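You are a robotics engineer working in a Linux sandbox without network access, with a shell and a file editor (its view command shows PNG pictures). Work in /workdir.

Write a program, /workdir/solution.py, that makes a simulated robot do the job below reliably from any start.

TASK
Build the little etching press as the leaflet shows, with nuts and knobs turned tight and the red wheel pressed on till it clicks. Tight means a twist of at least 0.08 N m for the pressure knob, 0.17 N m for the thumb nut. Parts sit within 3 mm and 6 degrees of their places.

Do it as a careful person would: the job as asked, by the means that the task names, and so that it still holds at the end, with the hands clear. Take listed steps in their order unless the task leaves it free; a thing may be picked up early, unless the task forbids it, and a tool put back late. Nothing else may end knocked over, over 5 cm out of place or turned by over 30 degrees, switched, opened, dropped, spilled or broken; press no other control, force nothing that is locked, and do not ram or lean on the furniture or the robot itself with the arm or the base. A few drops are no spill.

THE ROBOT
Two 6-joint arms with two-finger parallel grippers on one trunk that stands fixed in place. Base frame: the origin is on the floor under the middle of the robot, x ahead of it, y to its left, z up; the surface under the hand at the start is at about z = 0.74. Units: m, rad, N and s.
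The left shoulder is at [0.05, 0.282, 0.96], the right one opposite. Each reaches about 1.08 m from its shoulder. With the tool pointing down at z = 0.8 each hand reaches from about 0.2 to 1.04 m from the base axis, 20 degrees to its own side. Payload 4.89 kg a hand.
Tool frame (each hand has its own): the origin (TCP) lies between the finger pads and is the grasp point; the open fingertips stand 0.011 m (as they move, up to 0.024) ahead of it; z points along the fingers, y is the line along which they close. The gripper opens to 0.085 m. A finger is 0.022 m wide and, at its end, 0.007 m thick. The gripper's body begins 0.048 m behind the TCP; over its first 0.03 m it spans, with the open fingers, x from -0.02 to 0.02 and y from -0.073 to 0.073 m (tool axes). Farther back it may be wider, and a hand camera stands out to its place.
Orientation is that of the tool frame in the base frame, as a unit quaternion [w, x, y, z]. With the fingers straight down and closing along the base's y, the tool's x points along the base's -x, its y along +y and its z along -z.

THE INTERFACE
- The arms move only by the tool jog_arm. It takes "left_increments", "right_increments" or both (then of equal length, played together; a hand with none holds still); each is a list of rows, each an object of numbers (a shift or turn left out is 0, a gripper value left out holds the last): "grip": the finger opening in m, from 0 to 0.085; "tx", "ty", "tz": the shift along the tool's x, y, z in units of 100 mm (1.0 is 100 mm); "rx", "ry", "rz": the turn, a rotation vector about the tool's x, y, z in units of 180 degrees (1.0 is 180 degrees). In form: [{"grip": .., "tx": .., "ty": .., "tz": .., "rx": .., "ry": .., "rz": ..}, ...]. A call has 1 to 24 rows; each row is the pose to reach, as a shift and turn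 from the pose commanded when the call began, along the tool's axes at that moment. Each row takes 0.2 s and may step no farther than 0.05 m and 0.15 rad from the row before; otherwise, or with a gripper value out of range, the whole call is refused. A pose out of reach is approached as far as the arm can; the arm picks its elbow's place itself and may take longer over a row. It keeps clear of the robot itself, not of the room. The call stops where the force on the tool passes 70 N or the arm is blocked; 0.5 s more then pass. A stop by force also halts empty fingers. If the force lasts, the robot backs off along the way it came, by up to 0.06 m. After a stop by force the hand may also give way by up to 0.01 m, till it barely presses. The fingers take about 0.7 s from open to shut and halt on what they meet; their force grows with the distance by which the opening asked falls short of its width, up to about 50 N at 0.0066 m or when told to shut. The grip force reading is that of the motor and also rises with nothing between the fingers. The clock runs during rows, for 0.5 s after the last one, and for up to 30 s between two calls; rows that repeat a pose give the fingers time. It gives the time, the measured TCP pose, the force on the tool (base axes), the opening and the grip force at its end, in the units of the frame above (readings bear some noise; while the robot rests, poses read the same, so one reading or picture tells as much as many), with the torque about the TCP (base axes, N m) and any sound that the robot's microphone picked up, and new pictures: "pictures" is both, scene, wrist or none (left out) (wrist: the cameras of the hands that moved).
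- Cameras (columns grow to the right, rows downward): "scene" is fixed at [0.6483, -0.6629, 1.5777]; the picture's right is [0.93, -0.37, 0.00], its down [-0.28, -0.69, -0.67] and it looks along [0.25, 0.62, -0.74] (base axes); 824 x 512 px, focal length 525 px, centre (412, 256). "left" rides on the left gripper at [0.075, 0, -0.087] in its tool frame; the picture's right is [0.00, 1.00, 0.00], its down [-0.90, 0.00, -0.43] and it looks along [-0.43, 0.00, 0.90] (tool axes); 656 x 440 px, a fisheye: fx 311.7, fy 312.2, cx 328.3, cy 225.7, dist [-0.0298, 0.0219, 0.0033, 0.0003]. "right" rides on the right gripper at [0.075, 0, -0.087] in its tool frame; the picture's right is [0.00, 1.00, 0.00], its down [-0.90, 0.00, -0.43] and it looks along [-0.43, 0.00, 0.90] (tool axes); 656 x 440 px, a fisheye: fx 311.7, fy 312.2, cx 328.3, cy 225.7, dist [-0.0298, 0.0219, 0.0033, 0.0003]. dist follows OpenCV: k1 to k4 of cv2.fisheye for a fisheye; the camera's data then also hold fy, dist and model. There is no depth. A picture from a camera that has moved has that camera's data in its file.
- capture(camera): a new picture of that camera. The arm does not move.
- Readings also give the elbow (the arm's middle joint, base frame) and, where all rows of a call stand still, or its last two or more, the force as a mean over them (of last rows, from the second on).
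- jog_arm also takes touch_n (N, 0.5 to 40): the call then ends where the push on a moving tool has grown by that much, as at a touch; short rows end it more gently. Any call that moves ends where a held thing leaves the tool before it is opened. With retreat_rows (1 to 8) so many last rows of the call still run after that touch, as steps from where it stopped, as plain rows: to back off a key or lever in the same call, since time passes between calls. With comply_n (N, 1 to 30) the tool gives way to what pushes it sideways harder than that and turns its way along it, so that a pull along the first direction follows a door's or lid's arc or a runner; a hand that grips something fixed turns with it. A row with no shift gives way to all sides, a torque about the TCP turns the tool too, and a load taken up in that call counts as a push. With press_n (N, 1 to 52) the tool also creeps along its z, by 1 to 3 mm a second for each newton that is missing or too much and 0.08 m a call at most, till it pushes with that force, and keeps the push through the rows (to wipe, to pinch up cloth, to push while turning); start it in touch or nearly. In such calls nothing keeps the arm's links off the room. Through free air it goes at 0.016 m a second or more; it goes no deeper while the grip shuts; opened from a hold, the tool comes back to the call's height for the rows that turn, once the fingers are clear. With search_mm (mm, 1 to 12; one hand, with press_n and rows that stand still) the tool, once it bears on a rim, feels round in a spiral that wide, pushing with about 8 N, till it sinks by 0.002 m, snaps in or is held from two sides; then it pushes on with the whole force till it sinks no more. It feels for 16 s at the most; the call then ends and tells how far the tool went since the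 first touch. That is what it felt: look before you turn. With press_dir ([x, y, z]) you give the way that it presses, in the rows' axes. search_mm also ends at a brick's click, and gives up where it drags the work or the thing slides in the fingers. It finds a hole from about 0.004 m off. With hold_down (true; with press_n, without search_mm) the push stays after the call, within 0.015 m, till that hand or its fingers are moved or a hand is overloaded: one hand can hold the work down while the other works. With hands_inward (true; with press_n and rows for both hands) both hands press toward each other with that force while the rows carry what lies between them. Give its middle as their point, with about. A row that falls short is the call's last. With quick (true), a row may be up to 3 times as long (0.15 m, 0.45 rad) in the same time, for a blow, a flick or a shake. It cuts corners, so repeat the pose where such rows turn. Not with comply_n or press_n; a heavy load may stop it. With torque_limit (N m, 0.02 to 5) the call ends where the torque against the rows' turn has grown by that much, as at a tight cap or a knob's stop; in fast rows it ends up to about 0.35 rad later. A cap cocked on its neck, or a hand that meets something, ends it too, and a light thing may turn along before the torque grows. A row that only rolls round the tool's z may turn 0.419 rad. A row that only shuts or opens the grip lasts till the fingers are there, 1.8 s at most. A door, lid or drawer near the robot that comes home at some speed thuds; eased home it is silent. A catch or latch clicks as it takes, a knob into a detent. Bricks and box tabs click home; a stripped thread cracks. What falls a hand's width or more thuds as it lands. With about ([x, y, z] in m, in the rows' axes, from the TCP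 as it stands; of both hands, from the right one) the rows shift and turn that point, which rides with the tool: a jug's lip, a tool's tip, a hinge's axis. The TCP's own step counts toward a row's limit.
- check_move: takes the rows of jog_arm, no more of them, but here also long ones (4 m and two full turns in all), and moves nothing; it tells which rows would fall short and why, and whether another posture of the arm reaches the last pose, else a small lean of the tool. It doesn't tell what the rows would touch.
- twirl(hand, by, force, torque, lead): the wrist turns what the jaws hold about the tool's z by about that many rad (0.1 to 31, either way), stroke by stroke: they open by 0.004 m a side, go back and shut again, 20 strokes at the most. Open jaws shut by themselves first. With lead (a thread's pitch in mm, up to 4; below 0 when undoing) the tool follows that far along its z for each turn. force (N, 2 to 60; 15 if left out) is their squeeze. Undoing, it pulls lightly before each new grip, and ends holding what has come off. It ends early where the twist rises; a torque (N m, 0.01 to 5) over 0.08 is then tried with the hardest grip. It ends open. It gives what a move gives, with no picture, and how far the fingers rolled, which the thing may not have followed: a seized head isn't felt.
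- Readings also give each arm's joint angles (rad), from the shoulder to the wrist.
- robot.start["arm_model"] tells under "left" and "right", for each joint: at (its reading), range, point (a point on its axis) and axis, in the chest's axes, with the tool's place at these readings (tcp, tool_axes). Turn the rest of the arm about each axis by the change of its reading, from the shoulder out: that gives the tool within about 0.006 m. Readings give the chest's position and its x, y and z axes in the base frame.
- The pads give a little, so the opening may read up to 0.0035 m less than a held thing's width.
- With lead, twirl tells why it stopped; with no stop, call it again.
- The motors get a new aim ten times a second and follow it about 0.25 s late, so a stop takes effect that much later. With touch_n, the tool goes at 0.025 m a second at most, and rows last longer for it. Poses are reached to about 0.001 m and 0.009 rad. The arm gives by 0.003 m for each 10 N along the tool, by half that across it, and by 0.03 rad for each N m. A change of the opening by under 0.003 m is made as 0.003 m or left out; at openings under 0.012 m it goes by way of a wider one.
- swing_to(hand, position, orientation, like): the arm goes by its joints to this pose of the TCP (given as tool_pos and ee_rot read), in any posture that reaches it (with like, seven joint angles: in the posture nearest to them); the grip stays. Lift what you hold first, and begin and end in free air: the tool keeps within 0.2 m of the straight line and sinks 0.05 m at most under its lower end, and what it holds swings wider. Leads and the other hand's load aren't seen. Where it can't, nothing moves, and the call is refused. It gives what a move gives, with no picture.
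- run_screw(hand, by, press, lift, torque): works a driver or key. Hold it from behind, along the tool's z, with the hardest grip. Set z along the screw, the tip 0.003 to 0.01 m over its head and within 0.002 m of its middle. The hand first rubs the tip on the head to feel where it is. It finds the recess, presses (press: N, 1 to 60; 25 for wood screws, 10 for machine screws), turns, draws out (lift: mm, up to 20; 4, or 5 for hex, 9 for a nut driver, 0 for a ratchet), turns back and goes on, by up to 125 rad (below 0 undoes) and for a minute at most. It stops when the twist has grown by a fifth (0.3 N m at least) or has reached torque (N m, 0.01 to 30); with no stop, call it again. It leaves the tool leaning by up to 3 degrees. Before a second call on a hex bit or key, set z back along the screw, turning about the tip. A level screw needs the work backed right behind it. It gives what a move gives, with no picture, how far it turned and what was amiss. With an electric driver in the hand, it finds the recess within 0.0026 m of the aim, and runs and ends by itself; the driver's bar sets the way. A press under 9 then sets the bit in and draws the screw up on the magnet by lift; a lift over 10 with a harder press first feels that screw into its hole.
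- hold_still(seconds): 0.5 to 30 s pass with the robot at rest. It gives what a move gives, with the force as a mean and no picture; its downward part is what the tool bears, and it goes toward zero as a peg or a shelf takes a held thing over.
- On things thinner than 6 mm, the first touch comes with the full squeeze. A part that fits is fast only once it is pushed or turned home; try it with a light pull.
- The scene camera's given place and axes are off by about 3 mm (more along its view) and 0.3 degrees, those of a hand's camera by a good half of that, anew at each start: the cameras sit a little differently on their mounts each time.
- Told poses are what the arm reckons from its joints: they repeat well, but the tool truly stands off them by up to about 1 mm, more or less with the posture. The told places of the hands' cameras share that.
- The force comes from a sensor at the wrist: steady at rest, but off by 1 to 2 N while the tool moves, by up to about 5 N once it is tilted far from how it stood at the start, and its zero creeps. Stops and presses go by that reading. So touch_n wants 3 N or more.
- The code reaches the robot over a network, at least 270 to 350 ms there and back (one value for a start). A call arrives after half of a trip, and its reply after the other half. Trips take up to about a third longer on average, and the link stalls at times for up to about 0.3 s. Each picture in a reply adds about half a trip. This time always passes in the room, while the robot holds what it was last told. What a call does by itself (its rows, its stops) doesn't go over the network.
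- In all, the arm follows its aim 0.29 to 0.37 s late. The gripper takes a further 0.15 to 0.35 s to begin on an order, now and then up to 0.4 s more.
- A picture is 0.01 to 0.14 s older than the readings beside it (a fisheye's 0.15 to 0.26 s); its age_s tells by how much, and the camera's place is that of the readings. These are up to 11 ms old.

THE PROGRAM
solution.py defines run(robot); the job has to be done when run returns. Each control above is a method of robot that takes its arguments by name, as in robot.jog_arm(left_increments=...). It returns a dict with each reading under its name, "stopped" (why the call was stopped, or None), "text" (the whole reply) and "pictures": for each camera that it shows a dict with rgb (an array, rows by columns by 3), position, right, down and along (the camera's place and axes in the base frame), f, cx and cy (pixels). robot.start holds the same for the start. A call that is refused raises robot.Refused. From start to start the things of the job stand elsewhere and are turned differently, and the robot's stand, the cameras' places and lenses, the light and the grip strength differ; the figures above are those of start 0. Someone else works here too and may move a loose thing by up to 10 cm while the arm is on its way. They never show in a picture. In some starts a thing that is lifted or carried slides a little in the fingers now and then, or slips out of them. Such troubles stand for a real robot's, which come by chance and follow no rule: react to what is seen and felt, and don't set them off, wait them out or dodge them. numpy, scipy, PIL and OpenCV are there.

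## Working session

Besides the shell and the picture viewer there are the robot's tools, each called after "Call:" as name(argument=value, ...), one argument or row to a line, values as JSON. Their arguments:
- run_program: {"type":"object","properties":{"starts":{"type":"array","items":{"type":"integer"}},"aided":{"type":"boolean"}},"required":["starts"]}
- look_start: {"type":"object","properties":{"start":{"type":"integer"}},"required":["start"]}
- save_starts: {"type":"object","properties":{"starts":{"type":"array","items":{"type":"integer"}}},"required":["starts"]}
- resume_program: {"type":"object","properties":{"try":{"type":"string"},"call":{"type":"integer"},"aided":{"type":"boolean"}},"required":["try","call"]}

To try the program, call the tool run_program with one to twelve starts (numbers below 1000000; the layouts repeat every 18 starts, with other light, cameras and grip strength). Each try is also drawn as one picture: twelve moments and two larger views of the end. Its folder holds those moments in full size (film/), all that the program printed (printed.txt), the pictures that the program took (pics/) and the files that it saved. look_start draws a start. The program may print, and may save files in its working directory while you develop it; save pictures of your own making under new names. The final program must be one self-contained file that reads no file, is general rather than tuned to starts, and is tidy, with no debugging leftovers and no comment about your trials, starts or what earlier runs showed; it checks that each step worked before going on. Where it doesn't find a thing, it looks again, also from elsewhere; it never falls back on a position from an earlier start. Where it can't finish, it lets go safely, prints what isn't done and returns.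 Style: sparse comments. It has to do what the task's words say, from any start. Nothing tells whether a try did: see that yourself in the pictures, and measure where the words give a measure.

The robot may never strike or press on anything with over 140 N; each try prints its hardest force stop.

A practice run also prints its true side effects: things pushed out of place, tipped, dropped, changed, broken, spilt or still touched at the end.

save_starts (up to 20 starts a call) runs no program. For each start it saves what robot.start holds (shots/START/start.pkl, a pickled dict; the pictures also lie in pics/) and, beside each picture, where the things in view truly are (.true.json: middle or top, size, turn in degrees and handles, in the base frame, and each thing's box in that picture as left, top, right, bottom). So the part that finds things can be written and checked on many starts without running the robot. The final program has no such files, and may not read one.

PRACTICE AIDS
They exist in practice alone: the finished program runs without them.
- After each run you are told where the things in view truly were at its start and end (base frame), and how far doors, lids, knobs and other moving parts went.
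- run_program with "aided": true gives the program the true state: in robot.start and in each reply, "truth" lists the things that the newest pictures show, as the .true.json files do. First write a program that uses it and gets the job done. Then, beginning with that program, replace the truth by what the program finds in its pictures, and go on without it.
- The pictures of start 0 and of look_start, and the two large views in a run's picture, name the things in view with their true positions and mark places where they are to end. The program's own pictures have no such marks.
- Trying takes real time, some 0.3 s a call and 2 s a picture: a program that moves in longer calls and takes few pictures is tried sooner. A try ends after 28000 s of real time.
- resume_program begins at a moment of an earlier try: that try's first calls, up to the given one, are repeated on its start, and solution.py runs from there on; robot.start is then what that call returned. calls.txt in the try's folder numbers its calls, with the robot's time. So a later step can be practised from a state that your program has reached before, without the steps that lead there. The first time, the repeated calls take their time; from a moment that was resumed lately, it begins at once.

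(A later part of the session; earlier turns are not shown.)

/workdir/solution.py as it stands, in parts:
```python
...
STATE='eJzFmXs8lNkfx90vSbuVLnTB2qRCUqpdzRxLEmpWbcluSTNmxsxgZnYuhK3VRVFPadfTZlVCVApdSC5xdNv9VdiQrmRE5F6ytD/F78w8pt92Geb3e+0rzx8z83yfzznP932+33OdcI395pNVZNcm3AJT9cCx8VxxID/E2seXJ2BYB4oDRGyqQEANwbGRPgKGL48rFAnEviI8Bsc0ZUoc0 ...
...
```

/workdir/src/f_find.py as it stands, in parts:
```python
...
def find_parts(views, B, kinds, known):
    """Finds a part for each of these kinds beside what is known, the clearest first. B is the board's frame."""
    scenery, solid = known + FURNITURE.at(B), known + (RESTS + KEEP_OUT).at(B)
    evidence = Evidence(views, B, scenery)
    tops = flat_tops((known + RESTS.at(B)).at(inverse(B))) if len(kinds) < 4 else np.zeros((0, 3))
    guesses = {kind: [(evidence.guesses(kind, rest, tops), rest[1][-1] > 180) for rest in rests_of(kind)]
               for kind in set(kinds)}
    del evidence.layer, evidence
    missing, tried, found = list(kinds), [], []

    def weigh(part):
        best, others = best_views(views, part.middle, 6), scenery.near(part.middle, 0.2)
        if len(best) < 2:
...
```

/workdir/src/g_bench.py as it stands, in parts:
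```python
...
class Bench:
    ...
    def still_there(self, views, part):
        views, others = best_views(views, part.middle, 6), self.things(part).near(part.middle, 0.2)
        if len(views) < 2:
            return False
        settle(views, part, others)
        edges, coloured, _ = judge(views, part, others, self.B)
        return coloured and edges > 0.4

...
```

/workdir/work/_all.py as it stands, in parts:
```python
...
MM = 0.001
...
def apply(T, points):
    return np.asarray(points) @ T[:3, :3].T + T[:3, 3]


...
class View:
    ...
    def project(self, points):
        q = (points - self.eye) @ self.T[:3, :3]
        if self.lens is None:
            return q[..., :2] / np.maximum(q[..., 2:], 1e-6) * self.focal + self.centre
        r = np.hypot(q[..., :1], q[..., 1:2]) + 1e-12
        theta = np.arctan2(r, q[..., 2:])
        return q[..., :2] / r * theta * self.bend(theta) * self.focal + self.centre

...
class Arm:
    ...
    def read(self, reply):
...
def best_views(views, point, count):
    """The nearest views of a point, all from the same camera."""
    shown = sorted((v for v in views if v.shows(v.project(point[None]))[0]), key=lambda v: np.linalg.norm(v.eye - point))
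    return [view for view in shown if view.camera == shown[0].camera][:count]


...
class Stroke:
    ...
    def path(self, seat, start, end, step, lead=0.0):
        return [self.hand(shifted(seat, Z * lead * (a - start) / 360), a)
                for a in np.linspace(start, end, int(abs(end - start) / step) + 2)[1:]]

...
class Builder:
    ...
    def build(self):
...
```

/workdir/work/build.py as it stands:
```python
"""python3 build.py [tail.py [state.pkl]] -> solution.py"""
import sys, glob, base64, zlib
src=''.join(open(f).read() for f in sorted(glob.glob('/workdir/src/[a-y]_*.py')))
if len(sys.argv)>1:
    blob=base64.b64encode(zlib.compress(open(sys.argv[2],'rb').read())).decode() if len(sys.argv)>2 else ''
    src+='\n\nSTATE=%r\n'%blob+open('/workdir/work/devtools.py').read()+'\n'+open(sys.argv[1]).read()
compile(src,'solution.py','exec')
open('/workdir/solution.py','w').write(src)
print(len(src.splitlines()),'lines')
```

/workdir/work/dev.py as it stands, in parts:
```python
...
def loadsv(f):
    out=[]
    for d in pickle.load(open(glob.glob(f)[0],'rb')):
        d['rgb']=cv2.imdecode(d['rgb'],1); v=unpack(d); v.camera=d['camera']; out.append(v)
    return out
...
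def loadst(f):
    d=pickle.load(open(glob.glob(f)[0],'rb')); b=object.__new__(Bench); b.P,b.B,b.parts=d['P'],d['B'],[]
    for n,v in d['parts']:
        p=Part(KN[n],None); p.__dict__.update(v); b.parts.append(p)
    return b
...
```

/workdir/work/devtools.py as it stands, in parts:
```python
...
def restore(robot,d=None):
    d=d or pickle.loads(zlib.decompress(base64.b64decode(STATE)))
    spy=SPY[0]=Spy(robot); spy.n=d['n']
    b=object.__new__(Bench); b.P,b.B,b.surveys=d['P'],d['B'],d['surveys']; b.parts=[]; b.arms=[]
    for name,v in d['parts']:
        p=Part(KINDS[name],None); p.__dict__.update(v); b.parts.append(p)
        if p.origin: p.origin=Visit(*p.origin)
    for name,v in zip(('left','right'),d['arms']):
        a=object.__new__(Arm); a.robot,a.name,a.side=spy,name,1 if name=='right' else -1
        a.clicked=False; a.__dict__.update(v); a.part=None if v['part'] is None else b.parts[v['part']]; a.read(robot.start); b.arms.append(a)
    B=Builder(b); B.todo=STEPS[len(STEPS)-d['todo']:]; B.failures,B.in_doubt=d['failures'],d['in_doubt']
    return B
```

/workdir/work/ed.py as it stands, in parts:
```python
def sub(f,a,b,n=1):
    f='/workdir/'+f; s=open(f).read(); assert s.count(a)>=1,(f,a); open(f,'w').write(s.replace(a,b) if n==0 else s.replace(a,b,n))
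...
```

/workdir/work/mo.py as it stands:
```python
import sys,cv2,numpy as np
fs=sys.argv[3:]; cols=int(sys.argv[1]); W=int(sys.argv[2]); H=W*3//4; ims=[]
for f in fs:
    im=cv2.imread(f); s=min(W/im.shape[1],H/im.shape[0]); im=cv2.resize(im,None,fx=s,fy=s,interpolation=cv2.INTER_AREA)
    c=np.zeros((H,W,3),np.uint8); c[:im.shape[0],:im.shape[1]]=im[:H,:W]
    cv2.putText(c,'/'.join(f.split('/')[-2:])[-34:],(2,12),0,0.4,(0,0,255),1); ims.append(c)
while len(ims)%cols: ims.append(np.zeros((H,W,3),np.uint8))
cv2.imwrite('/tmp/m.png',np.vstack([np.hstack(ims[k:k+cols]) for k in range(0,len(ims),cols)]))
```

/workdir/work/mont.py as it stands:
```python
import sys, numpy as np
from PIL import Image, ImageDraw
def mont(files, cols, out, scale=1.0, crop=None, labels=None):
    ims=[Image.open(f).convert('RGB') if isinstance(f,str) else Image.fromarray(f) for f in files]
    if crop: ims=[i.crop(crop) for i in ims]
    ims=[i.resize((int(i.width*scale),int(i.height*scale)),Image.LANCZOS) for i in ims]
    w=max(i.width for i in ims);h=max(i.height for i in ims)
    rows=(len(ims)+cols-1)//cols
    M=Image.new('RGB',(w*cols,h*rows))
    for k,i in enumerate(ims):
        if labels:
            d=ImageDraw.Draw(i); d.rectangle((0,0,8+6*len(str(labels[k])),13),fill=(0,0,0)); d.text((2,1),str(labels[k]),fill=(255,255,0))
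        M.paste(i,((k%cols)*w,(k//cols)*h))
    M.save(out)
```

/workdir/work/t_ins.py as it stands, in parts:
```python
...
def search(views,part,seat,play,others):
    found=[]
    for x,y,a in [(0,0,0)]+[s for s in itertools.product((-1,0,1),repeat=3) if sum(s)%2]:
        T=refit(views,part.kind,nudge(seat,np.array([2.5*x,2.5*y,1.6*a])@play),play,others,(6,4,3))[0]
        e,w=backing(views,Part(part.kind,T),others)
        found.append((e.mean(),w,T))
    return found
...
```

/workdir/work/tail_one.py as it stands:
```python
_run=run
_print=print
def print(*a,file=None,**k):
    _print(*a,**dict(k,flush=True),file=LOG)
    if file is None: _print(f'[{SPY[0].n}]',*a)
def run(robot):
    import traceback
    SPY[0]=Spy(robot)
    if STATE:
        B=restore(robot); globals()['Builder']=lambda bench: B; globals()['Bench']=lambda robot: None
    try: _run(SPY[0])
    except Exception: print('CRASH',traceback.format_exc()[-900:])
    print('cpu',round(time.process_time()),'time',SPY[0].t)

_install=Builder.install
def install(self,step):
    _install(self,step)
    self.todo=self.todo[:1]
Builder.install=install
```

View /workdir/runs/033_start57/film.png

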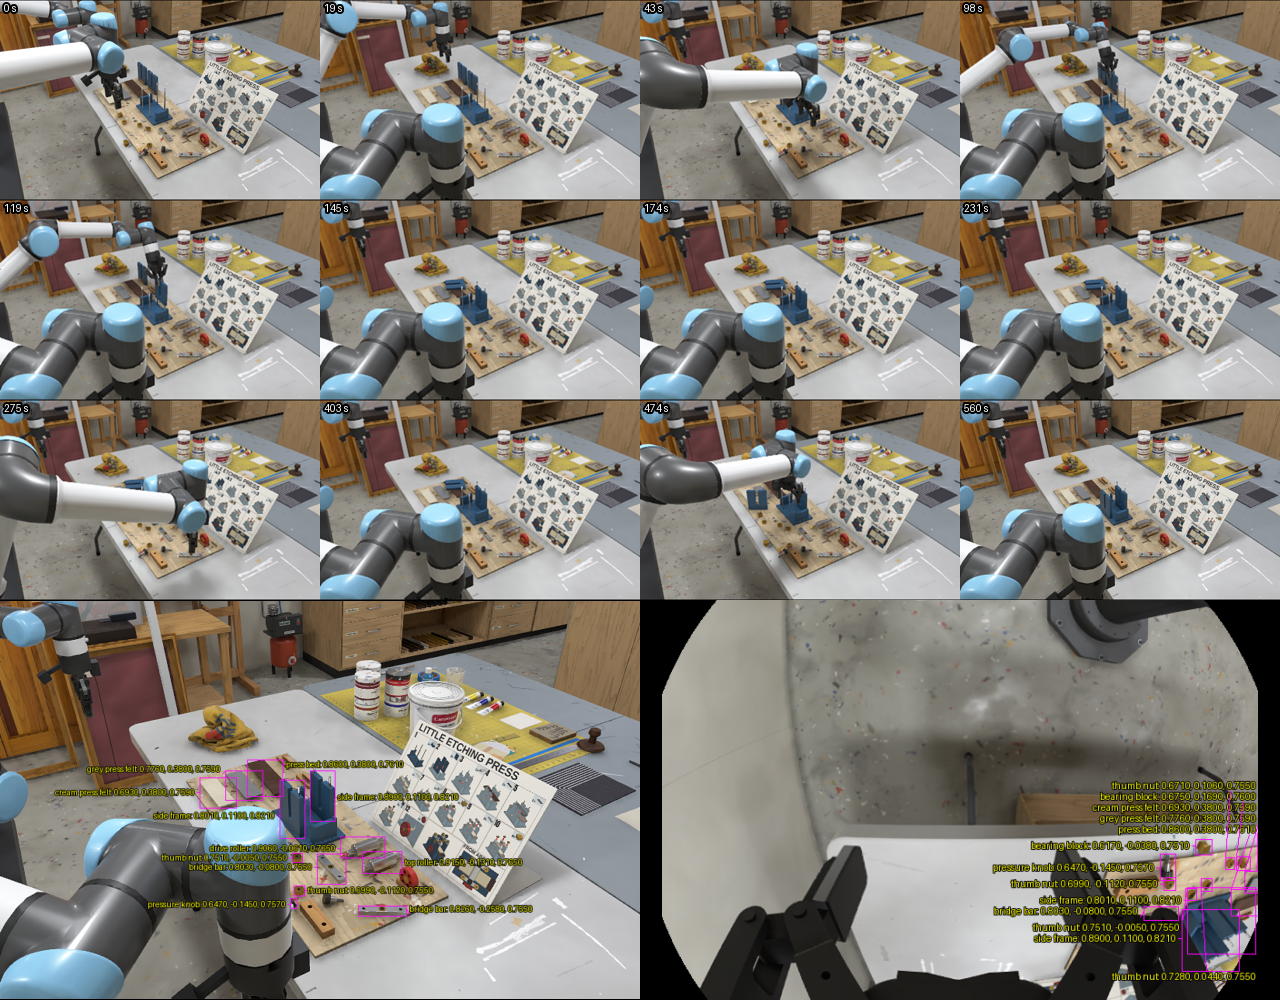

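```bash
cd /workdir/work; python3 - <<'EOF'
from ed import *
sub('src/g_bench.py','return coloured and edges > 0.4','return coloured and edges > (0.4 if len(part.kind.ups) > 1 else 0.28)')
sub('src/f_find.py','if len(kinds) < 4 else','if len(kinds) < 6 else')
sub('work/build.py',"""    blob=base64.b64encode(zlib.compress(open(sys.argv[2],'rb').read())).decode() if len(sys.argv)>2 else ''
""","""    import re,os
    def when(f):
        n=int(re.search(r'st_(\\d+)_',f).group(1)); return float(re.search(r'\\[%d (\\d+)s\\]'%n,open(os.path.dirname(f)+'/log.txt').read()).group(1))
    blob={when(f):base64.b64encode(zlib.compress(open(f,'rb').read())).decode() for f in sys.argv[2:]}; print(list(blob))
""")
sub('work/devtools.py',"base64.b64decode(STATE)","base64.b64decode(STATE[min(STATE,key=lambda t:abs(t-robot.start['time_s']))])")
for f in ('tail_full.py','tail_one.py','tail_part.py'): sub('work/'+f,"if STATE:","if STATE and robot.start['time_s']>1:")
EOF
sed -n '/^\[196 /,/^\[275 /p' ../runs/030_start1071/log.txt | cut -c1-140;  sed -n '/^\[175 /,/^\[298 /p' ../runs/030_start46/log.txt | cut -c1-140
```

```text
[196 606s] press 0.48 [ 0.79 -0.14  1.52] [ 0.09 -0.09 -0.06] [1.16 0.48 0.  ]
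[196 606s] inspect 0.32 [ 0.    0.   -2.41] 0.00
[196 606s] step 10
[196 606s] plan bridge bar 4.61 left [0, 0] [ 0.   54.   26.41] [34, 25]
[198 615s] hover bridge bar 0.63 [0.43 1.01 0.  ] 0.19
[201 621s] closed 18.00 18.00 [ 0.56 -0.14 -0.58] [-0.8 -0.7  1. ]
bridge bar: the left arm was stopped in row 6 (left hand): the held thing left the tool; the commanded pose is now the measured one
[203 625s] trouble
[224 684s] found bridge bar 0.45 0.60 [ -83.67 -216.49   -3.16] 90.00
[224 684s] stock 8 8 ['bridge bar']
[224 684s] step 10
[224 684s] aside thumb nut 2.21 right [np.float64(0.0001620618913188485), np.float64(0.0001620618913188485)] [-160.    30.   -11.9] 0.00
[225 716s] hover thumb nut 0.52 [ 0.91 -0.25  0.  ] 0.00
[228 722s] closed 24.50 24.40 [0.14 0.12 0.21] [0.7 0.5 0.7]
[230 728s] held 0.58 0.58 [-1.15 -0.03  1.2 ] [ 0.    0.89 -0.  ]
[232 732s] lowered None [ 0.13 -0.42 -1.28] [-1.  -0.9  6. ] [-0.04  0.05  0.  ]
bridge bar: no hand can get at it
[234 735s] trouble
[255 801s] stock 8 8 []
[255 801s] step 10
bridge bar: no hand can get at it
[255 801s] trouble
[275 869s] stock 8 8 []
[175 550s] press 0.54 [-0.24 -0.25 -0.21] [-0.09 -0.06 -0.08] [ 0.32 -0.43  0.  ]
[175 550s] inspect 0.53 [0.   0.   0.19] 0.00
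[175 550s] step 8
[175 550s] aside bearing block 3.87 right [np.float64(44.999928414198656), np.float64(45.0000000000696)] [ -54.   -360.39    1.  ] 90.00
[177 567s] hover bearing block 0.41 [ 0.66 -0.13  0.  ] 0.48
[177 567s] rests 0.41
[180 575s] closed 21.20 21.00 [ 0.07 -0.12 -0.14] [1.4 2.5 3.1]
[183 587s] held 0.69 0.61 [-3.39  0.24  4.03] [-0.03  7.3   0.04]
[185 592s] lowered None [-0.23  0.1  -1.99] [-1.  -0.7  3.8] [ 0.29  0.15 -0.03]
[187 595s] plan bearing block 3.82 right [52, 38] [ 0.   21.54 30.82] [37, 28]
[188 602s] hover bearing block 0.60 [ 2.48 -4.84  0.  ] 0.19
bearing block: it is not where it was
[188 602s] trouble
[208 657s] found thumb nut 0.45 0.60 [-121.53  -67.06   -3.87] 0.00
[208 657s] found bearing block 0.30 0.33 [ -58.37 -354.37    0.89] 90.00
[208 657s] stock 10 10 ['bearing block', 'thumb nut']
[208 657s] step 8
[208 657s] plan bearing block 3.82 right [52, 38] [  0.   -21.54  30.82] [37, 28]
[209 687s] hover bearing block 0.45 [-0.03 -0.09  0.  ] 1.65
[209 687s] rests 0.55
[212 695s] closed 21.20 21.00 [ 0.45 -0.41  0.44] [-1.  -1.2 -2. ]
[215 706s] held 0.50 0.41 [-5.31 -0.28  4.8 ] [ 0.02  7.99 -0.02]
[215 706s] press 0.50 [-0.13  0.22 -0.04] [-0.11 -0.    0.  ] [ 0.27 -0.57  0.  ]
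[217 710s] lowered  the force on the tool changed by as muc [ 0.71 -0.16 27.76] [-0.3  0.4  0. ] [ 0.02  0.   -0.01]
[218 712s] lowered  the force on the tool changed by as muc [ 1.11 -0.56 27.66] [0.2 0.3 0.2] [0.03 0.05 0.05]
[219 719s] searched [-0.69  3.54 17.36] [-0.4  0.5 -0.2] stopped in row 2 (right hand): it sank and bears again, or is held from two sides; 
[220 720s] lowered  the force on the tool changed by as muc [-0.59  3.44 17.36] [ 0.2  1.1 -0.1] [0.03 0.04 0.07]
[221 721s] lowered  the force on the tool changed by as muc [-0.69  3.44 17.36] [ 0.7  1.5 -0.2] [-0.04  0.04  0.02]
[222 728s] searched [-1.39  3.54 16.86] [ 1.1  1.3 -0.5] stopped in row 2 (right hand): it sank and bears again, or is held from two sides; 
[223 730s] lowered  the force on the tool changed by as muc [-0.99  3.54 16.86] [1.4 0.7 0.3] [0.03 0.08 0.06]
[225 732s] held 0.52 0.52 [-0.87  0.11 -0.4 ] [-0.01  4.02  0.  ]
[225 732s] press 0.49 [ 0.01  0.38 -0.34] [ 0.02 -0.02  0.05] [ 0.22 -0.6   0.  ]
[227 736s] lowered  the force on the tool changed by as muc [-0.23 -0.14 29.37] [-0.3  0.4 -0.3] [ 0.1   0.   -0.01]
[228 737s] lowered  the force on the tool changed by as muc [-0.23 -0.24 29.37] [0.  0.5 0.4] [0.06 0.02 0.02]
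[229 742s] searched [-0.13  2.76 18.47] [ 0.1  0.7 -0.1] stopped in row 2 (right hand): it sank and bears again, or is held from two sides; 
[230 743s] lowered  the force on the tool changed by as muc [-0.13  2.66 18.47] [0.3 0.8 0.9] [0.04 0.03 0.05]
[231 744s] lowered  the force on the tool changed by as muc [-0.13  2.66 18.47] [ 0.5  0.6 -0.1] [0.01 0.03 0.01]
[232 762s] searched [ 0.77  5.36 17.07] [-12.   -7.5   8.3] None
[233 763s] lowered  the force on the tool changed by as muc [ 0.97  5.56 16.57] [-0.4  0.2  0. ] [ 0.11  0.02 -0.03]
[234 765s] lowered  the force on the tool changed by as muc [ 0.67  5.46 16.57] [-0.5  0.5 -0.4] [0.15 0.04 0.  ]
[236 768s] held 0.55 0.55 [-1.47 -0.09 -0.43] [-0.01  0.69  0.04]
[236 768s] press 0.49 [-0.06  0.03  0.25] [0.12 0.04 0.04] [ 0.24 -0.41  0.  ]
[238 771s] lowered  the force on the tool changed by as muc [ 1.04  0.36 28.34] [-0.5 -0.1  0.4] [ 0.08 -0.02 -0.03]
[239 772s] lowered  the force on the tool changed by as muc [ 0.64  0.06 28.24] [-0.1  0.   0. ] [0.13 0.01 0.03]
[240 780s] searched [ 0.14  4.86 17.54] [ 0.7  0.8 -0.7] stopped in row 2 (right hand): it sank and bears again, or is held from two sides; 
[241 782s] lowered  the force on the tool changed by as muc [ 0.24  4.86 17.54] [-0.1  0.7 -0.2] [ 0.01 -0.01  0.01]
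[242 783s] lowered  the force on the tool changed by as muc [ 0.34  4.76 17.44] [0.1 0.5 0. ] [0.06 0.04 0.05]
[243 789s] searched [-1.06  5.06 17.14] [ 1.   1.4 -0.6] stopped in row 2 (right hand): it sank and bears again, or is held from two sides; 
[244 790s] lowered  the force on the tool changed by as muc [-0.66  4.86 16.94] [ 1.1  0.  -0.3] [0.09 0.02 0.03]
[246 793s] held 0.56 0.56 [-0.49  0.04  0.01] [ 0.01  0.57 -0.02]
[246 793s] press 0.47 [-0.05 -0.2   0.03] [0.05 0.06 0.08] [ 0.18 -0.26  0.  ]
[248 797s] lowered  the force on the tool changed by as muc [-0.37 -0.02 29.39] [ 0.1 -0.1  0.1] [0.09 0.04 0.04]
[249 798s] lowered  the force on the tool changed by as muc [-0.27 -0.22 29.39] [-0.2  0.2 -0.4] [ 0.11  0.01 -0.01]
[250 805s] searched [-0.47  5.78 16.99] [ 0.7  0.5 -0.5] stopped in row 2 (right hand): it sank and bears again, or is held from two sides; 
[251 806s] lowered  the force on the tool changed by as muc [-0.37  5.78 16.79] [ 0.   0.6 -1.2] [0.14 0.   0.01]
[252 808s] lowered  the force on the tool changed by as muc [-0.37  5.88 16.59] [ 0.4  0.3 -0.4] [0.11 0.   0.03]
[253 814s] searched [-1.27  5.78 16.29] [ 1.   1.2 -1.1] stopped in row 2 (right hand): it sank and bears again, or is held from two sides; 
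[254 815s] lowered  the force on the tool changed by as muc [-0.97  5.78 16.19] [ 0.9  0.8 -0.6] [0.08 0.   0.04]
bearing block: it does not go in
[255 816s] trouble
[257 826s] held 0.57 0.57 [-1.54  0.4   0.58] [-0.05  1.45  0.02]
[259 830s] lowered  the force on the tool changed by as muc [-0.26  0.2  -0.91] [-0.8 -0.9 -0.4] [ 0.24  0.05 -0.11]
[281 888s] found bearing block 0.30 0.34 [ -61.   -350.8     0.78] 90.00
[281 888s] stock 10 10 ['bearing block']
[281 888s] step 8
[281 888s] plan bearing block 3.88 right [52, 38] [  0.   -21.54  30.82] [37, 28]
[282 912s] hover bearing block 0.55 [ 1.11 -2.85  0.  ] 0.52
[285 917s] closed 21.20 21.00 [-0.28  0.1  -0.34] [-1.  -0.8 -2.1]
[288 928s] held 0.46 0.46 [0.   0.17 0.65] [-0.03  1.71  0.01]
[288 928s] press 0.49 [-0.03 -0.07 -0.09] [-0.05  0.05  0.07] [ 0.09 -0.26  0.  ]
[290 932s] lowered  the force on the tool changed by as muc [-0.57  0.42  3.35] [0.8 0.2 0.7] [0.01 0.03 0.02]
[291 934s] lowered  the force on the tool changed by as muc [-0.57  0.32  3.25] [0.7 0.3 0.9] [0.02 0.03 0.02]
[292 951s] searched [-1.67 -0.88  2.25] [3.2 2.2 5. ] None
[293 953s] lowered  the force on the tool changed by as muc [-1.57 -0.88  2.35] [1. 2. 1.] [-0.02  0.01  0.02]
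[294 970s] searched [ 0.43 -1.08  1.95] [-2.8  0.8  7.5] None
[295 972s] lowered  the force on the tool changed by as muc [ 0.63 -1.08  2.15] [0.5 0.4 0.5] [0.14 0.04 0.04]
[298 975s] press 0.47 [0.09 0.02 0.3 ] [-0.17  0.07 -0.26] [ 0.03 -0.32  0.  ]
```

```bash
cd /workdir/work; python3 build.py tail_one.py ../runs/030_start1071/st_255_step_10.pkl ../runs/030_start46/st_175_step_8.pkl
```

```text
[801.0, 550.0]
2001 lines
```

Call:
resume_program(
  try="030_start1071",
  call=255,
)

```text
start 1071: the program ran to its end; ended at 948 s after 21 calls; force stops 0; side effects: none; picture: runs/034_start1071/film.png
truly, at the start (base frame, m): drive roller middle [0.906, -0.061, 0.765], turned -90.0 degrees; top roller middle [0.915, -0.131, 0.765], turned -90.0 degrees; press bed middle [0.867, 0.38, 0.761], turned -90.0 degrees; grey press felt middle [0.778, 0.38, 0.759], turned -90.0 degrees; cream press felt middle [0.693, 0.38, 0.759], turned -90.0 degrees; side frame middle [0.95, 0.445, 0.809], turned -90.0 degrees; bearing block middle [0.607, 0.11, 0.751], turned 81.0 degrees; bridge bar middle [0.803, -0.08, 0.755], turned -90.0 degrees; side frame middle [0.95, 0.31, 0.809], turned -90.0 degrees; bearing block middle [0.739, 0.142, 0.76], turned -179.0 degrees; bridge bar middle [0.715, -0.201, 0.755], turned -91.0 degrees; thumb nut middle [0.651, -0.133, 0.755], turned 38.0 degrees; thumb nut middle [0.689, -0.023, 0.755], turned 47.0 degrees; thumb nut middle [0.744, 0.082, 0.755], turned -65.0 degrees; thumb nut middle [0.763, -0.191, 0.755], turned 26.0 degrees; pressure knob middle [0.848, -0.186, 0.759], turned 43.0 degrees
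truly, at the end (base frame, m): drive roller middle [0.835, 0.11, 0.795], turned -90.0 degrees; top roller middle [0.845, 0.11, 0.845], turned -90.0 degrees; press bed middle [0.846, 0.109, 0.815], turned -90.0 degrees; grey press felt middle [0.847, 0.109, 0.821], turned -90.0 degrees; cream press felt middle [0.847, 0.11, 0.826], turned -90.0 degrees; side frame middle [0.8, 0.11, 0.821], turned 91.0 degrees; bearing block middle [0.8, 0.11, 0.862], turned -89.0 degrees; bridge bar middle [0.891, 0.109, 0.886], turned -90.0 degrees; side frame middle [0.89, 0.111, 0.821], turned -90.0 degrees; bearing block middle [0.891, 0.111, 0.862], turned 90.0 degrees; bridge bar middle [0.762, -0.11, 0.801], turned 158.0 degrees; thumb nut middle [0.651, -0.133, 0.755], turned 38.0 degrees; thumb nut middle [0.689, -0.023, 0.755], turned 47.0 degrees; thumb nut middle [0.744, 0.082, 0.755], turned -65.0 degrees; thumb nut middle [0.683, 0.139, 0.755], turned 42.0 degrees; pressure knob middle [0.848, -0.186, 0.759], turned 43.0 degrees
[268] bridge bar: it lies otherwise than it seemed
[270] bridge bar: it lies otherwise than it seemed
[272] bridge bar: it lies otherwise than it seemed
[273] bridge bar: it lies otherwise than it seemed
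[274] bridge bar: it lies otherwise than it seemed
[275] bridge bar: it lies otherwise than it seemed
[276] Not done: bridge bar, thumb nut, thumb nut, thumb nut, thumb nut, pressure knob, pressure knob, red wheel
[276] cpu 87 time 947.7
```

Call:
resume_program(
  try="030_start46",
  call=175,
)

```text
start 46: the program ran to its end; ended at 911 s after 110 calls; force stops 0; side effects: none; picture: runs/035_start46/film.png
truly, at the start (base frame, m): drive roller middle [0.906, -0.161, 0.765], turned -90.0 degrees; top roller middle [0.915, -0.231, 0.765], turned -90.0 degrees; press bed middle [0.867, 0.28, 0.761], turned -90.0 degrees; grey press felt middle [0.778, 0.28, 0.759], turned -90.0 degrees; cream press felt middle [0.693, 0.28, 0.759], turned -90.0 degrees; side frame middle [0.95, 0.345, 0.809], turned -90.0 degrees; bearing block middle [0.65, -0.343, 0.76], turned 1.0 degrees; bridge bar middle [0.803, -0.18, 0.755], turned -90.0 degrees; side frame middle [0.95, 0.21, 0.809], turned -90.0 degrees; bearing block middle [0.75, 0.049, 0.76], turned 110.0 degrees; bridge bar middle [0.652, -0.25, 0.755], turned 92.0 degrees; thumb nut middle [0.722, 0.005, 0.755], turned -89.0 degrees; thumb nut middle [0.667, 0.038, 0.755], turned 35.0 degrees; thumb nut middle [0.631, -0.14, 0.748], turned 74.0 degrees; thumb nut middle [0.861, -0.288, 0.755], turned 107.0 degrees; pressure knob middle [0.685, -0.024, 0.759], turned 61.0 degrees
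truly, at the end (base frame, m): drive roller middle [0.836, 0.01, 0.795], turned -90.0 degrees; top roller middle [0.845, 0.01, 0.845], turned -90.0 degrees; press bed middle [0.845, 0.01, 0.815], turned -90.0 degrees; grey press felt middle [0.845, 0.011, 0.821], turned -90.0 degrees; cream press felt middle [0.845, 0.01, 0.826], turned -90.0 degrees; side frame middle [0.8, 0.01, 0.821], turned -90.0 degrees; bearing block middle [0.89, 0.01, 0.862], turned -90.0 degrees; bridge bar middle [0.803, -0.18, 0.755], turned -90.0 degrees; side frame middle [0.89, 0.01, 0.821], turned -90.0 degrees; bearing block middle [0.8, 0.01, 0.862], turned -90.0 degrees; bridge bar middle [0.652, -0.25, 0.755], turned 92.0 degrees; thumb nut middle [0.722, 0.005, 0.755], turned -89.0 degrees; thumb nut middle [0.667, 0.038, 0.755], turned 35.0 degrees; thumb nut middle [0.631, -0.14, 0.748], turned 73.0 degrees; thumb nut middle [0.861, -0.288, 0.755], turned 107.0 degrees; pressure knob middle [0.685, -0.024, 0.759], turned 61.0 degrees
[219] bearing block: it is not where it was
[240] bearing block: it lies otherwise than it seemed
[285] The press is built.
[285] cpu 85 time 910.9
```

```bash
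cd /workdir/runs; for d in 034_* 035_*; do echo $d; stat -c %y $d/log.txt; cut -c1-150 $d/log.txt; done
```

```text
034_start1071
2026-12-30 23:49:57.983616159 +0000
[255 801s] step 10
[255 801s] aside bridge bar 23.60 right [np.float64(30.000000000528548), np.float64(59.999999999916156)] [ -80. -214.   40.] 90.00
[256 821s] hover bridge bar 0.72 [0.31 0.19 0.  ] 0.04
[256 821s] rival 0.71 0.71 0.00 2
[259 832s] closed 12.10 12.00 [ 0.82 -0.09  0.23] [-0.2  0.8  0.3]
[262 841s] held 0.72 0.72 [-0.16 -0.12  1.37] [-0.02 -0.43  0.04]
[264 847s] lowered None [ 0.23 -0.2  -0.34] [-1.3  0.2  8. ] [-0.1  -0.2  -0.05]
[266 851s] aside bridge bar 4.44 right [np.float64(38.09199275263694), np.float64(51.99992841411764)] [ -80.  -220.   -11.9] 0.00
[268 862s] hover bridge bar 0.49 [-2.08  0.84  0.  ] 0.68
[268 862s] rival 0.48 0.57 0.18 1
bridge bar: it lies otherwise than it seemed
[268 862s] trouble
[268 862s] step 10
[268 862s] aside bridge bar 4.41 right [np.float64(60.00000000000617), np.float64(29.99992841431502)] [ -80.  -220.   -11.9] 0.00
[270 881s] hover bridge bar 0.48 [ 0.06 -0.3   0.  ] 1.47
[270 881s] rival 0.47 0.48 0.08 1
bridge bar: it lies otherwise than it seemed
[270 881s] trouble
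[270 881s] step 10
[270 881s] aside bridge bar 4.35 right [np.float64(52.000000000037545), np.float64(37.99992841422362)] [ -80.  -220.   -11.9] 0.00
[272 896s] hover bridge bar 0.58 [0.2  0.63 0.  ] 0.37
[272 896s] rival 0.59 0.60 0.12 1
bridge bar: it lies otherwise than it seemed
[272 896s] trouble
[272 896s] step 10
[272 896s] aside bridge bar 4.69 right [np.float64(52.00000000003753), np.float64(37.99992841422362)] [ -80.  -220.   -11.9] 0.00
[273 908s] hover bridge bar 0.51 [-0.05 -0.25  0.  ] 0.51
[273 908s] rival 0.52 0.53 0.10 1
bridge bar: it lies otherwise than it seemed
[273 908s] trouble
[273 908s] step 10
[273 908s] aside bridge bar 4.41 right [np.float64(45.00000000006961), np.float64(44.99992841416499)] [ -80.  -220.   -11.9] 0.00
[274 920s] hover bridge bar 0.47 [0.   0.39 0.  ] 0.88
[274 920s] rival 0.48 0.54 0.14 1
bridge bar: it lies otherwise than it seemed
[274 920s] trouble
[274 920s] step 10
[274 920s] aside bridge bar 4.35 right [np.float64(60.00000000000617), np.float64(29.99992841431502)] [ -80.  -220.   -11.9] 0.00
[275 935s] hover bridge bar 0.57 [-0.14  0.24  0.  ] 0.02
[275 935s] rival 0.60 0.60 0.11 1
bridge bar: it lies otherwise than it seemed
[275 935s] trouble
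Not done: bridge bar, thumb nut, thumb nut, thumb nut, thumb nut, pressure knob, pressure knob, red wheel
cpu 87 time 947.7
035_start46
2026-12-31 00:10:41.174419696 +0000
[175 551s] step 8
[175 551s] aside bearing block 3.87 right [np.float64(44.999928414198656), np.float64(45.0000000000696)] [ -54.   -360.39    1.  ] 90.00
[177 568s] hover bearing block 0.44 [ 0.84 -0.2   0.  ] 0.31
[177 568s] rival 0.44 0.44 0.00 3
[180 576s] closed 21.20 21.00 [-0.31 -0.1  -0.24] [1.1 3.1 2.8]
[183 587s] held 0.66 0.59 [-6.   -0.07  7.81] [0.01 5.15 0.  ]
[185 592s] lowered None [ 0.05  0.53 -4.03] [-0.5 -0.8 -2.4] [ 0.19  0.02 -0.07]
[187 595s] aside bearing block 3.15 right [np.float64(45.138849228124705), np.float64(44.999928414164984)] [ -60. -350.  -12.] 0.00
[188 601s] hover bearing block 0.61 [ 2.78 -4.    0.  ] 0.52
[188 601s] rival 0.61 0.61 0.00 2
[191 609s] closed 21.20 21.00 [ 0.18 -0.15  0.57] [0.  1.2 2.6]
[194 618s] held 0.70 0.63 [-3.12 -0.12  3.7 ] [ 0.01  8.48 -0.01]
[196 623s] lowered None [ 0.13  0.16 -3.7 ] [-0.2 -0.9 -1.4] [ 0.18  0.03 -0.06]
[218 680s] stock 10 10 []
[218 680s] plan bearing block 1.10 right [0, 0] [ 0.   0.  36.3] [37, 28]
[219 687s] hover bearing block 0.02 [2.55 1.71 0.  ] 0.86
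[219 687s] rival 0.03 0.06 0.08 1
bearing block: it is not where it was
[219 687s] trouble
[239 744s] found bearing block 0.25 0.26 [ -20.4  -313.55    0.98] 90.00
[239 744s] stock 10 10 ['bearing block']
[239 744s] step 8
[239 744s] aside bearing block 3.64 right [np.float64(38.000000000108685), np.float64(51.99992841411763)] [ -60. -350.  -12.] 0.00
[240 778s] hover bearing block 0.41 [ 2.77 -2.55  0.  ] 0.52
[240 778s] rival 0.41 0.72 0.16 1
bearing block: it lies otherwise than it seemed
[240 778s] trouble
[240 778s] step 8
[240 778s] aside bearing block 5.52 right [np.float64(30.00000000016851), np.float64(59.99991051756385)] [ -60. -350.  -12.] 0.00
[241 786s] hover bearing block 0.62 [0.67 0.34 0.  ] 0.97
[241 786s] rival 0.62 0.62 -0.00 1
[244 796s] closed 25.90 26.00 [ 0.15 -0.27  0.11] [1.4 0.6 1.5]
[247 806s] held 0.72 0.72 [-0.18  0.05 -0.56] [-0.04  0.4   0.03]
[249 811s] lowered  the force on the tool changed by as muc [ 0.15 -0.06  0.13] [-1.3 -0.8 -1.5] [ 0.34  0.15 -0.17]
[271 868s] stock 10 10 []
[271 868s] plan bearing block 1.38 right [8, 8] [ 0.   -3.52 38.05] [37, 28]
[272 877s] hover bearing block 0.41 [0.24 0.14 0.  ] 0.37
[272 877s] rival 0.41 0.41 0.01 0
[275 886s] closed 21.20 21.00 [0.12 0.39 0.39] [ 0.5 -0.5  0.9]
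[278 895s] held 0.44 0.44 [-0.89 -0.2  -0.15] [0.02 0.24 0.15]
[278 895s] press 0.55 [ 0.06 -0.   -0.01] [-0.09 -0.02  0.  ] [ 0.27 -0.57  0.  ]
[280 900s] lowered  the force on the tool changed by as muc [-0.02 -0.36 -0.34] [0.7 0.7 1.8] [-0.14  0.07  0.02]
[283 903s] press 0.52 [-0.01  0.13 -0.52] [-0.06 -0.11 -0.01] [ 0.31 -0.67  0.  ]
[283 903s] inspect 0.53 [ 0.    0.   -0.92] 0.00
The press is built.
cpu 85 time 910.9
```

```bash
cd /workdir/work; python3 mo.py 4 380 ../runs/034_start1071/o_2[56]*.jpg ../runs/034_start1071/o_270*.jpg; cp /tmp/m.png /tmp/m1.png; python3 mo.py 5 300 ../runs/035_start46/o_*.jpg
```

```text
(no output)
```

View /tmp/m1.png

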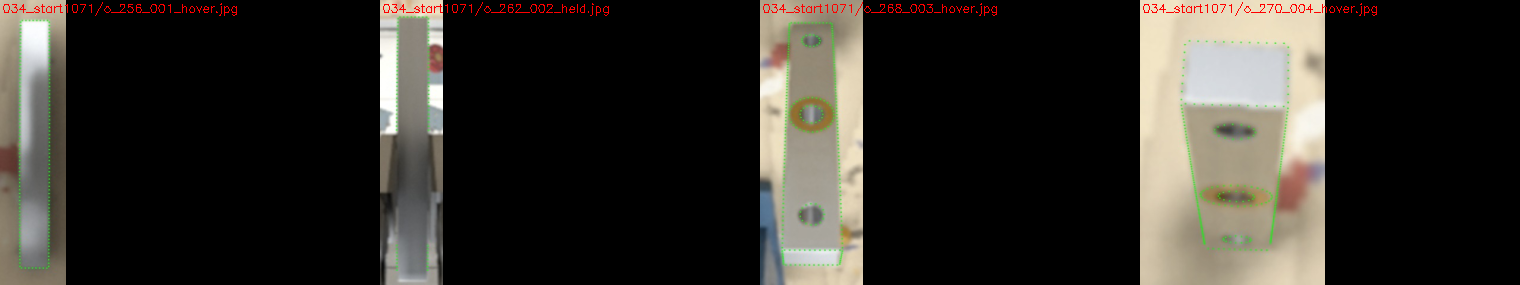

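View /tmp/m.png

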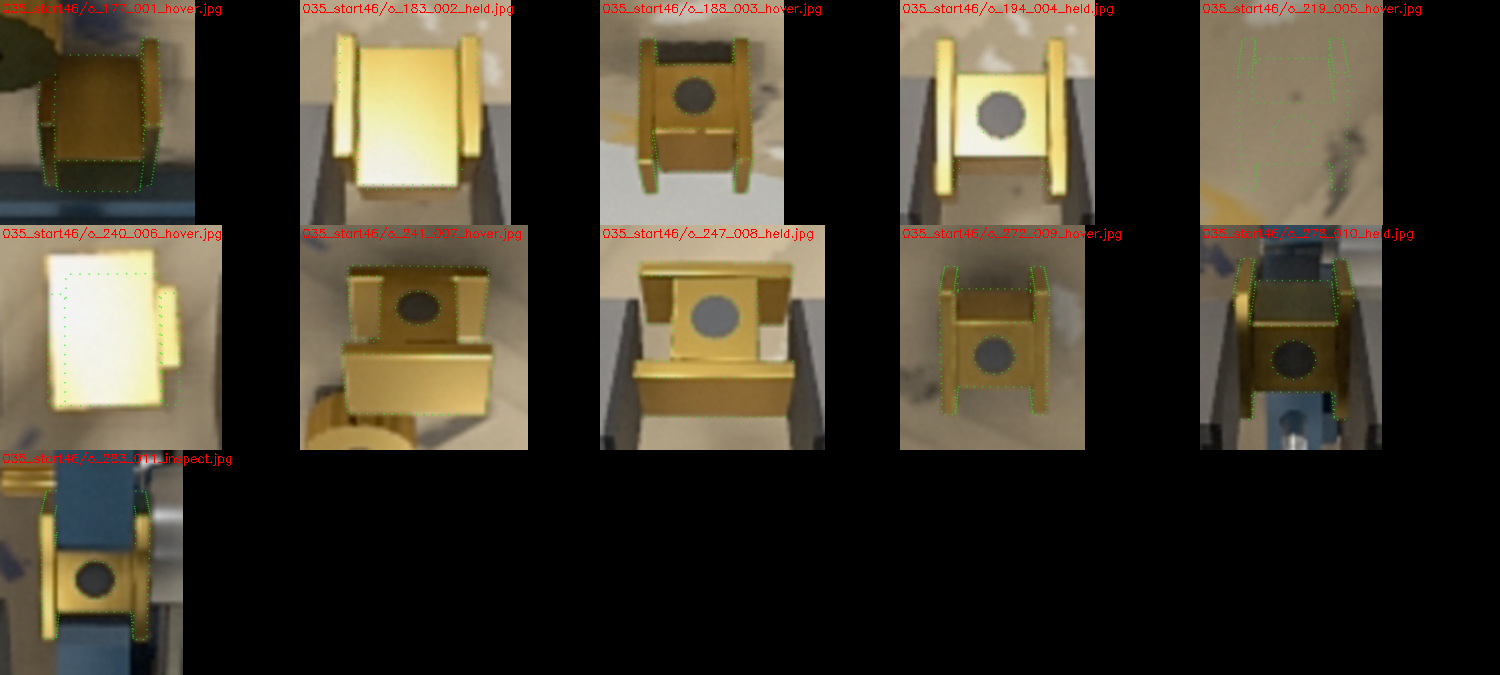

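```bash
cd /workdir/runs; for d in 02[0149]_* 03[05]_*; do [ -f $d/log.txt ] && grep -A4 -E '\] aside ' $d/log.txt | grep -E 'aside|closed|held [0-9]' | sed -E 's/np.float64\(([0-9]+)\.[0-9e-]*\)/\1/g; s/^\[[0-9]+ [0-9]+s\] //' | awk -v d=$d '{printf "%s%s | ", ($1=="aside"?"\n" d " ":""), $0}'; done | grep -v roller | sed -E 's/ +/ /g' | cut -c1-215
```

```text
020_start21 aside bearing block 5.04 left [45, 44] [-160. 80. -12.] 0.00 | closed 25.90 26.00 [-0.4 0.1 0.33] [-0.5 0.9 1. ] | held 0.70 0.70 [-0.31 -0.08 0.19] [ 0. -0.99 -0.07] | 
021_start11 aside bearing block 5.06 right [45, 44] [-160. 20. -12.] 0.00 | closed 25.80 26.00 [-0.14 -0.49 -0.27] [-1.6 -0.1 -0.7] | 
021_start11 aside bearing block 5.45 right [52, 37] [-160. 20. -12.] 0.00 | closed 25.80 26.00 [-0.03 -0.77 0.2 ] [-1.4 -0.8 -0.6] | held 0.73 0.73 [-0.69 -0.01 -0.06] [ 0. 0.07 -0.01] | 
021_start9 aside bearing block 5.03 left [45, 44] [-160. 30. -12.] 0.00 | closed 26.00 26.00 [-0.22 -0.19 0.62] [ 2.3 -3.1 -0.3] | held 0.67 0.67 [-0.92 -0.01 0.59] [-0.06 0.24 -0.02] | 
024_start39 aside bearing block 5.04 left [45, 44] [-160. 80. -12.] 0.00 | closed 26.00 26.00 [0.4 0.18 0.26] [-0.5 -0.7 0.6] | held 0.72 0.72 [-0.46 -0.08 0.94] [ 0.09 -0.47 -0.08] | 
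024_start44 aside bearing block 3.61 right [14, 14] [-160. 70. -12.] 0.00 | closed 25.80 26.00 [-0.09 0.01 0.25] [-1.6 0.5 0.9] | held 0.67 0.67 [-0.11 -0.11 -1.17] [-0.03 1.65 0.04] | 
024_start45 aside bearing block 5.03 left [45, 44] [-160. 30. -12.] 0.00 | closed 25.90 26.00 [-0.57 0.21 -0.45] [-0.7 -0.7 1.2] | 
024_start45 aside bearing block 3.39 left [30, 60] [-154. 40.39 1. ] 90.00 | closed 21.80 21.00 [ 0.12 0.32 -0.22] [-0.4 -0.3 1.3] | held 0.27 0.27 [-2.25 -0.39 2. ] [-0.02 1.49 0.05] | 
029_start1052 aside bearing block 3.61 right [14, 14] [-160. 70. -12.] 0.00 | closed 26.10 26.00 [-0.35 -0.49 -0.01] [-0.3 0.1 1.2] | held 0.62 0.62 [-0.36 0.04 -0.21] [ 0.05 0.95 -0.08] | 
029_start47 aside bearing block 5.06 right [45, 44] [-160. 20. -12.] 0.00 | closed 26.00 26.00 [-0.19 0.11 0.25] [-0.9 -0.4 1.1] | held 0.78 0.71 [-3.01 0.05 4.11] [-0.04 8.16 0.04] | 
030_start1071 aside bearing block 5.03 left [45, 44] [-160. 30. -12.] 0.00 | closed 26.00 26.00 [-0.33 0.15 0.08] [ 0.7 -4.3 0.7] | held 0.67 0.67 [0.87 0.04 1.02] [ 0.02 -0.8 -0.04] | 
030_start1071 aside thumb nut 2.21 right [0, 0] [-160. 30. -11.9] 0.00 | closed 24.50 24.40 [0.14 0.12 0.21] [0.7 0.5 0.7] | held 0.58 0.58 [-1.15 -0.03 1.2 ] [ 0. 0.89 -0. ] | 
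030_start46 aside bearing block 3.87 right [44, 45] [ -54. -360.39 1. ] 90.00 | closed 21.20 21.00 [ 0.07 -0.12 -0.14] [1.4 2.5 3.1] | held 0.69 0.61 [-3.39 0.24 4.03] [-0.03 7.3 0.04] | 
030_start48 aside bearing block 5.96 left [45, 44] [-160. 120. 10.1] 180.00 | closed 26.00 26.00 [-0.79 0.22 -0.3 ] [-0.3 -0.1 -0.6] | held 0.58 0.58 [-1.24 -0.05 1.04] [0. 0.45 0.04] | 
030_start48 aside bearing block 5.99 left [44, 45] [-149.61 126. -1.5 ] 90.00 | 
035_start46 aside bearing block 3.87 right [44, 45] [ -54. -360.39 1. ] 90.00 | closed 21.20 21.00 [-0.31 -0.1 -0.24] [1.1 3.1 2.8] | held 0.66 0.59 [-6. -0.07 7.81] [0.01 5.15 0. ] | 
035_start46 aside bearing block 3.15 right [45, 44] [ -60. -350. -12.] 0.00 | closed 21.20 21.00 [ 0.18 -0.15 0.57] [0. 1.2 2.6] | held 0.70 0.63 [-3.12 -0.12 3.7 ] [ 0.01 8.48 -0.01] | 
035_start46 aside bearing block 3.64 right [38, 51] [ -60. -350. -12.] 0.00 | 
035_start46 aside bearing block 5.52 right [30, 59] [ -60. -350. -12.] 0.00 | closed 25.90 26.00 [ 0.15 -0.27 0.11] [1.4 0.6 1.5] | held 0.72 0.72 [-0.18 0.05 -0.56] [-0.04 0.4 0.03] | 
```

```bash
cd /workdir/work; export OMP_NUM_THREADS=1; cat > t_sv2.py <<'EOF'
from dev import *
run=sys.argv[1]; at=np.array(eval(sys.argv[2]))*MM; r=int(sys.argv[3]); rows=[]
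b=loadst(sorted(glob.glob(f'/workdir/runs/{run}/st_*'))[0])
for n in sys.argv[4:]:
    views=loadsv(f'/workdir/runs/{run}/survey_{int(n):03d}*'); p=apply(b.B,at); ims=[]
    for v in best_views(views,p,4):
        u=v.project(p[None])[0]; ims.append(cv2.resize(cv2.getRectSubPix(v.rgb,(2*r,2*r),(float(u[0]),float(u[1]))),(360,360),interpolation=cv2.INTER_CUBIC))
        cv2.circle(ims[-1],(180,180),3,(0,255,0),-1)
    rows.append(np.hstack(ims+[np.zeros((360,360,3),np.uint8)]*(4-len(ims))))
Image.fromarray(np.vstack(rows)).save('/tmp/m.png')
EOF
python3 t_sv2.py 035_start46 '(-60,-350,0)' 110 218 239
```

```text
(no output)
```

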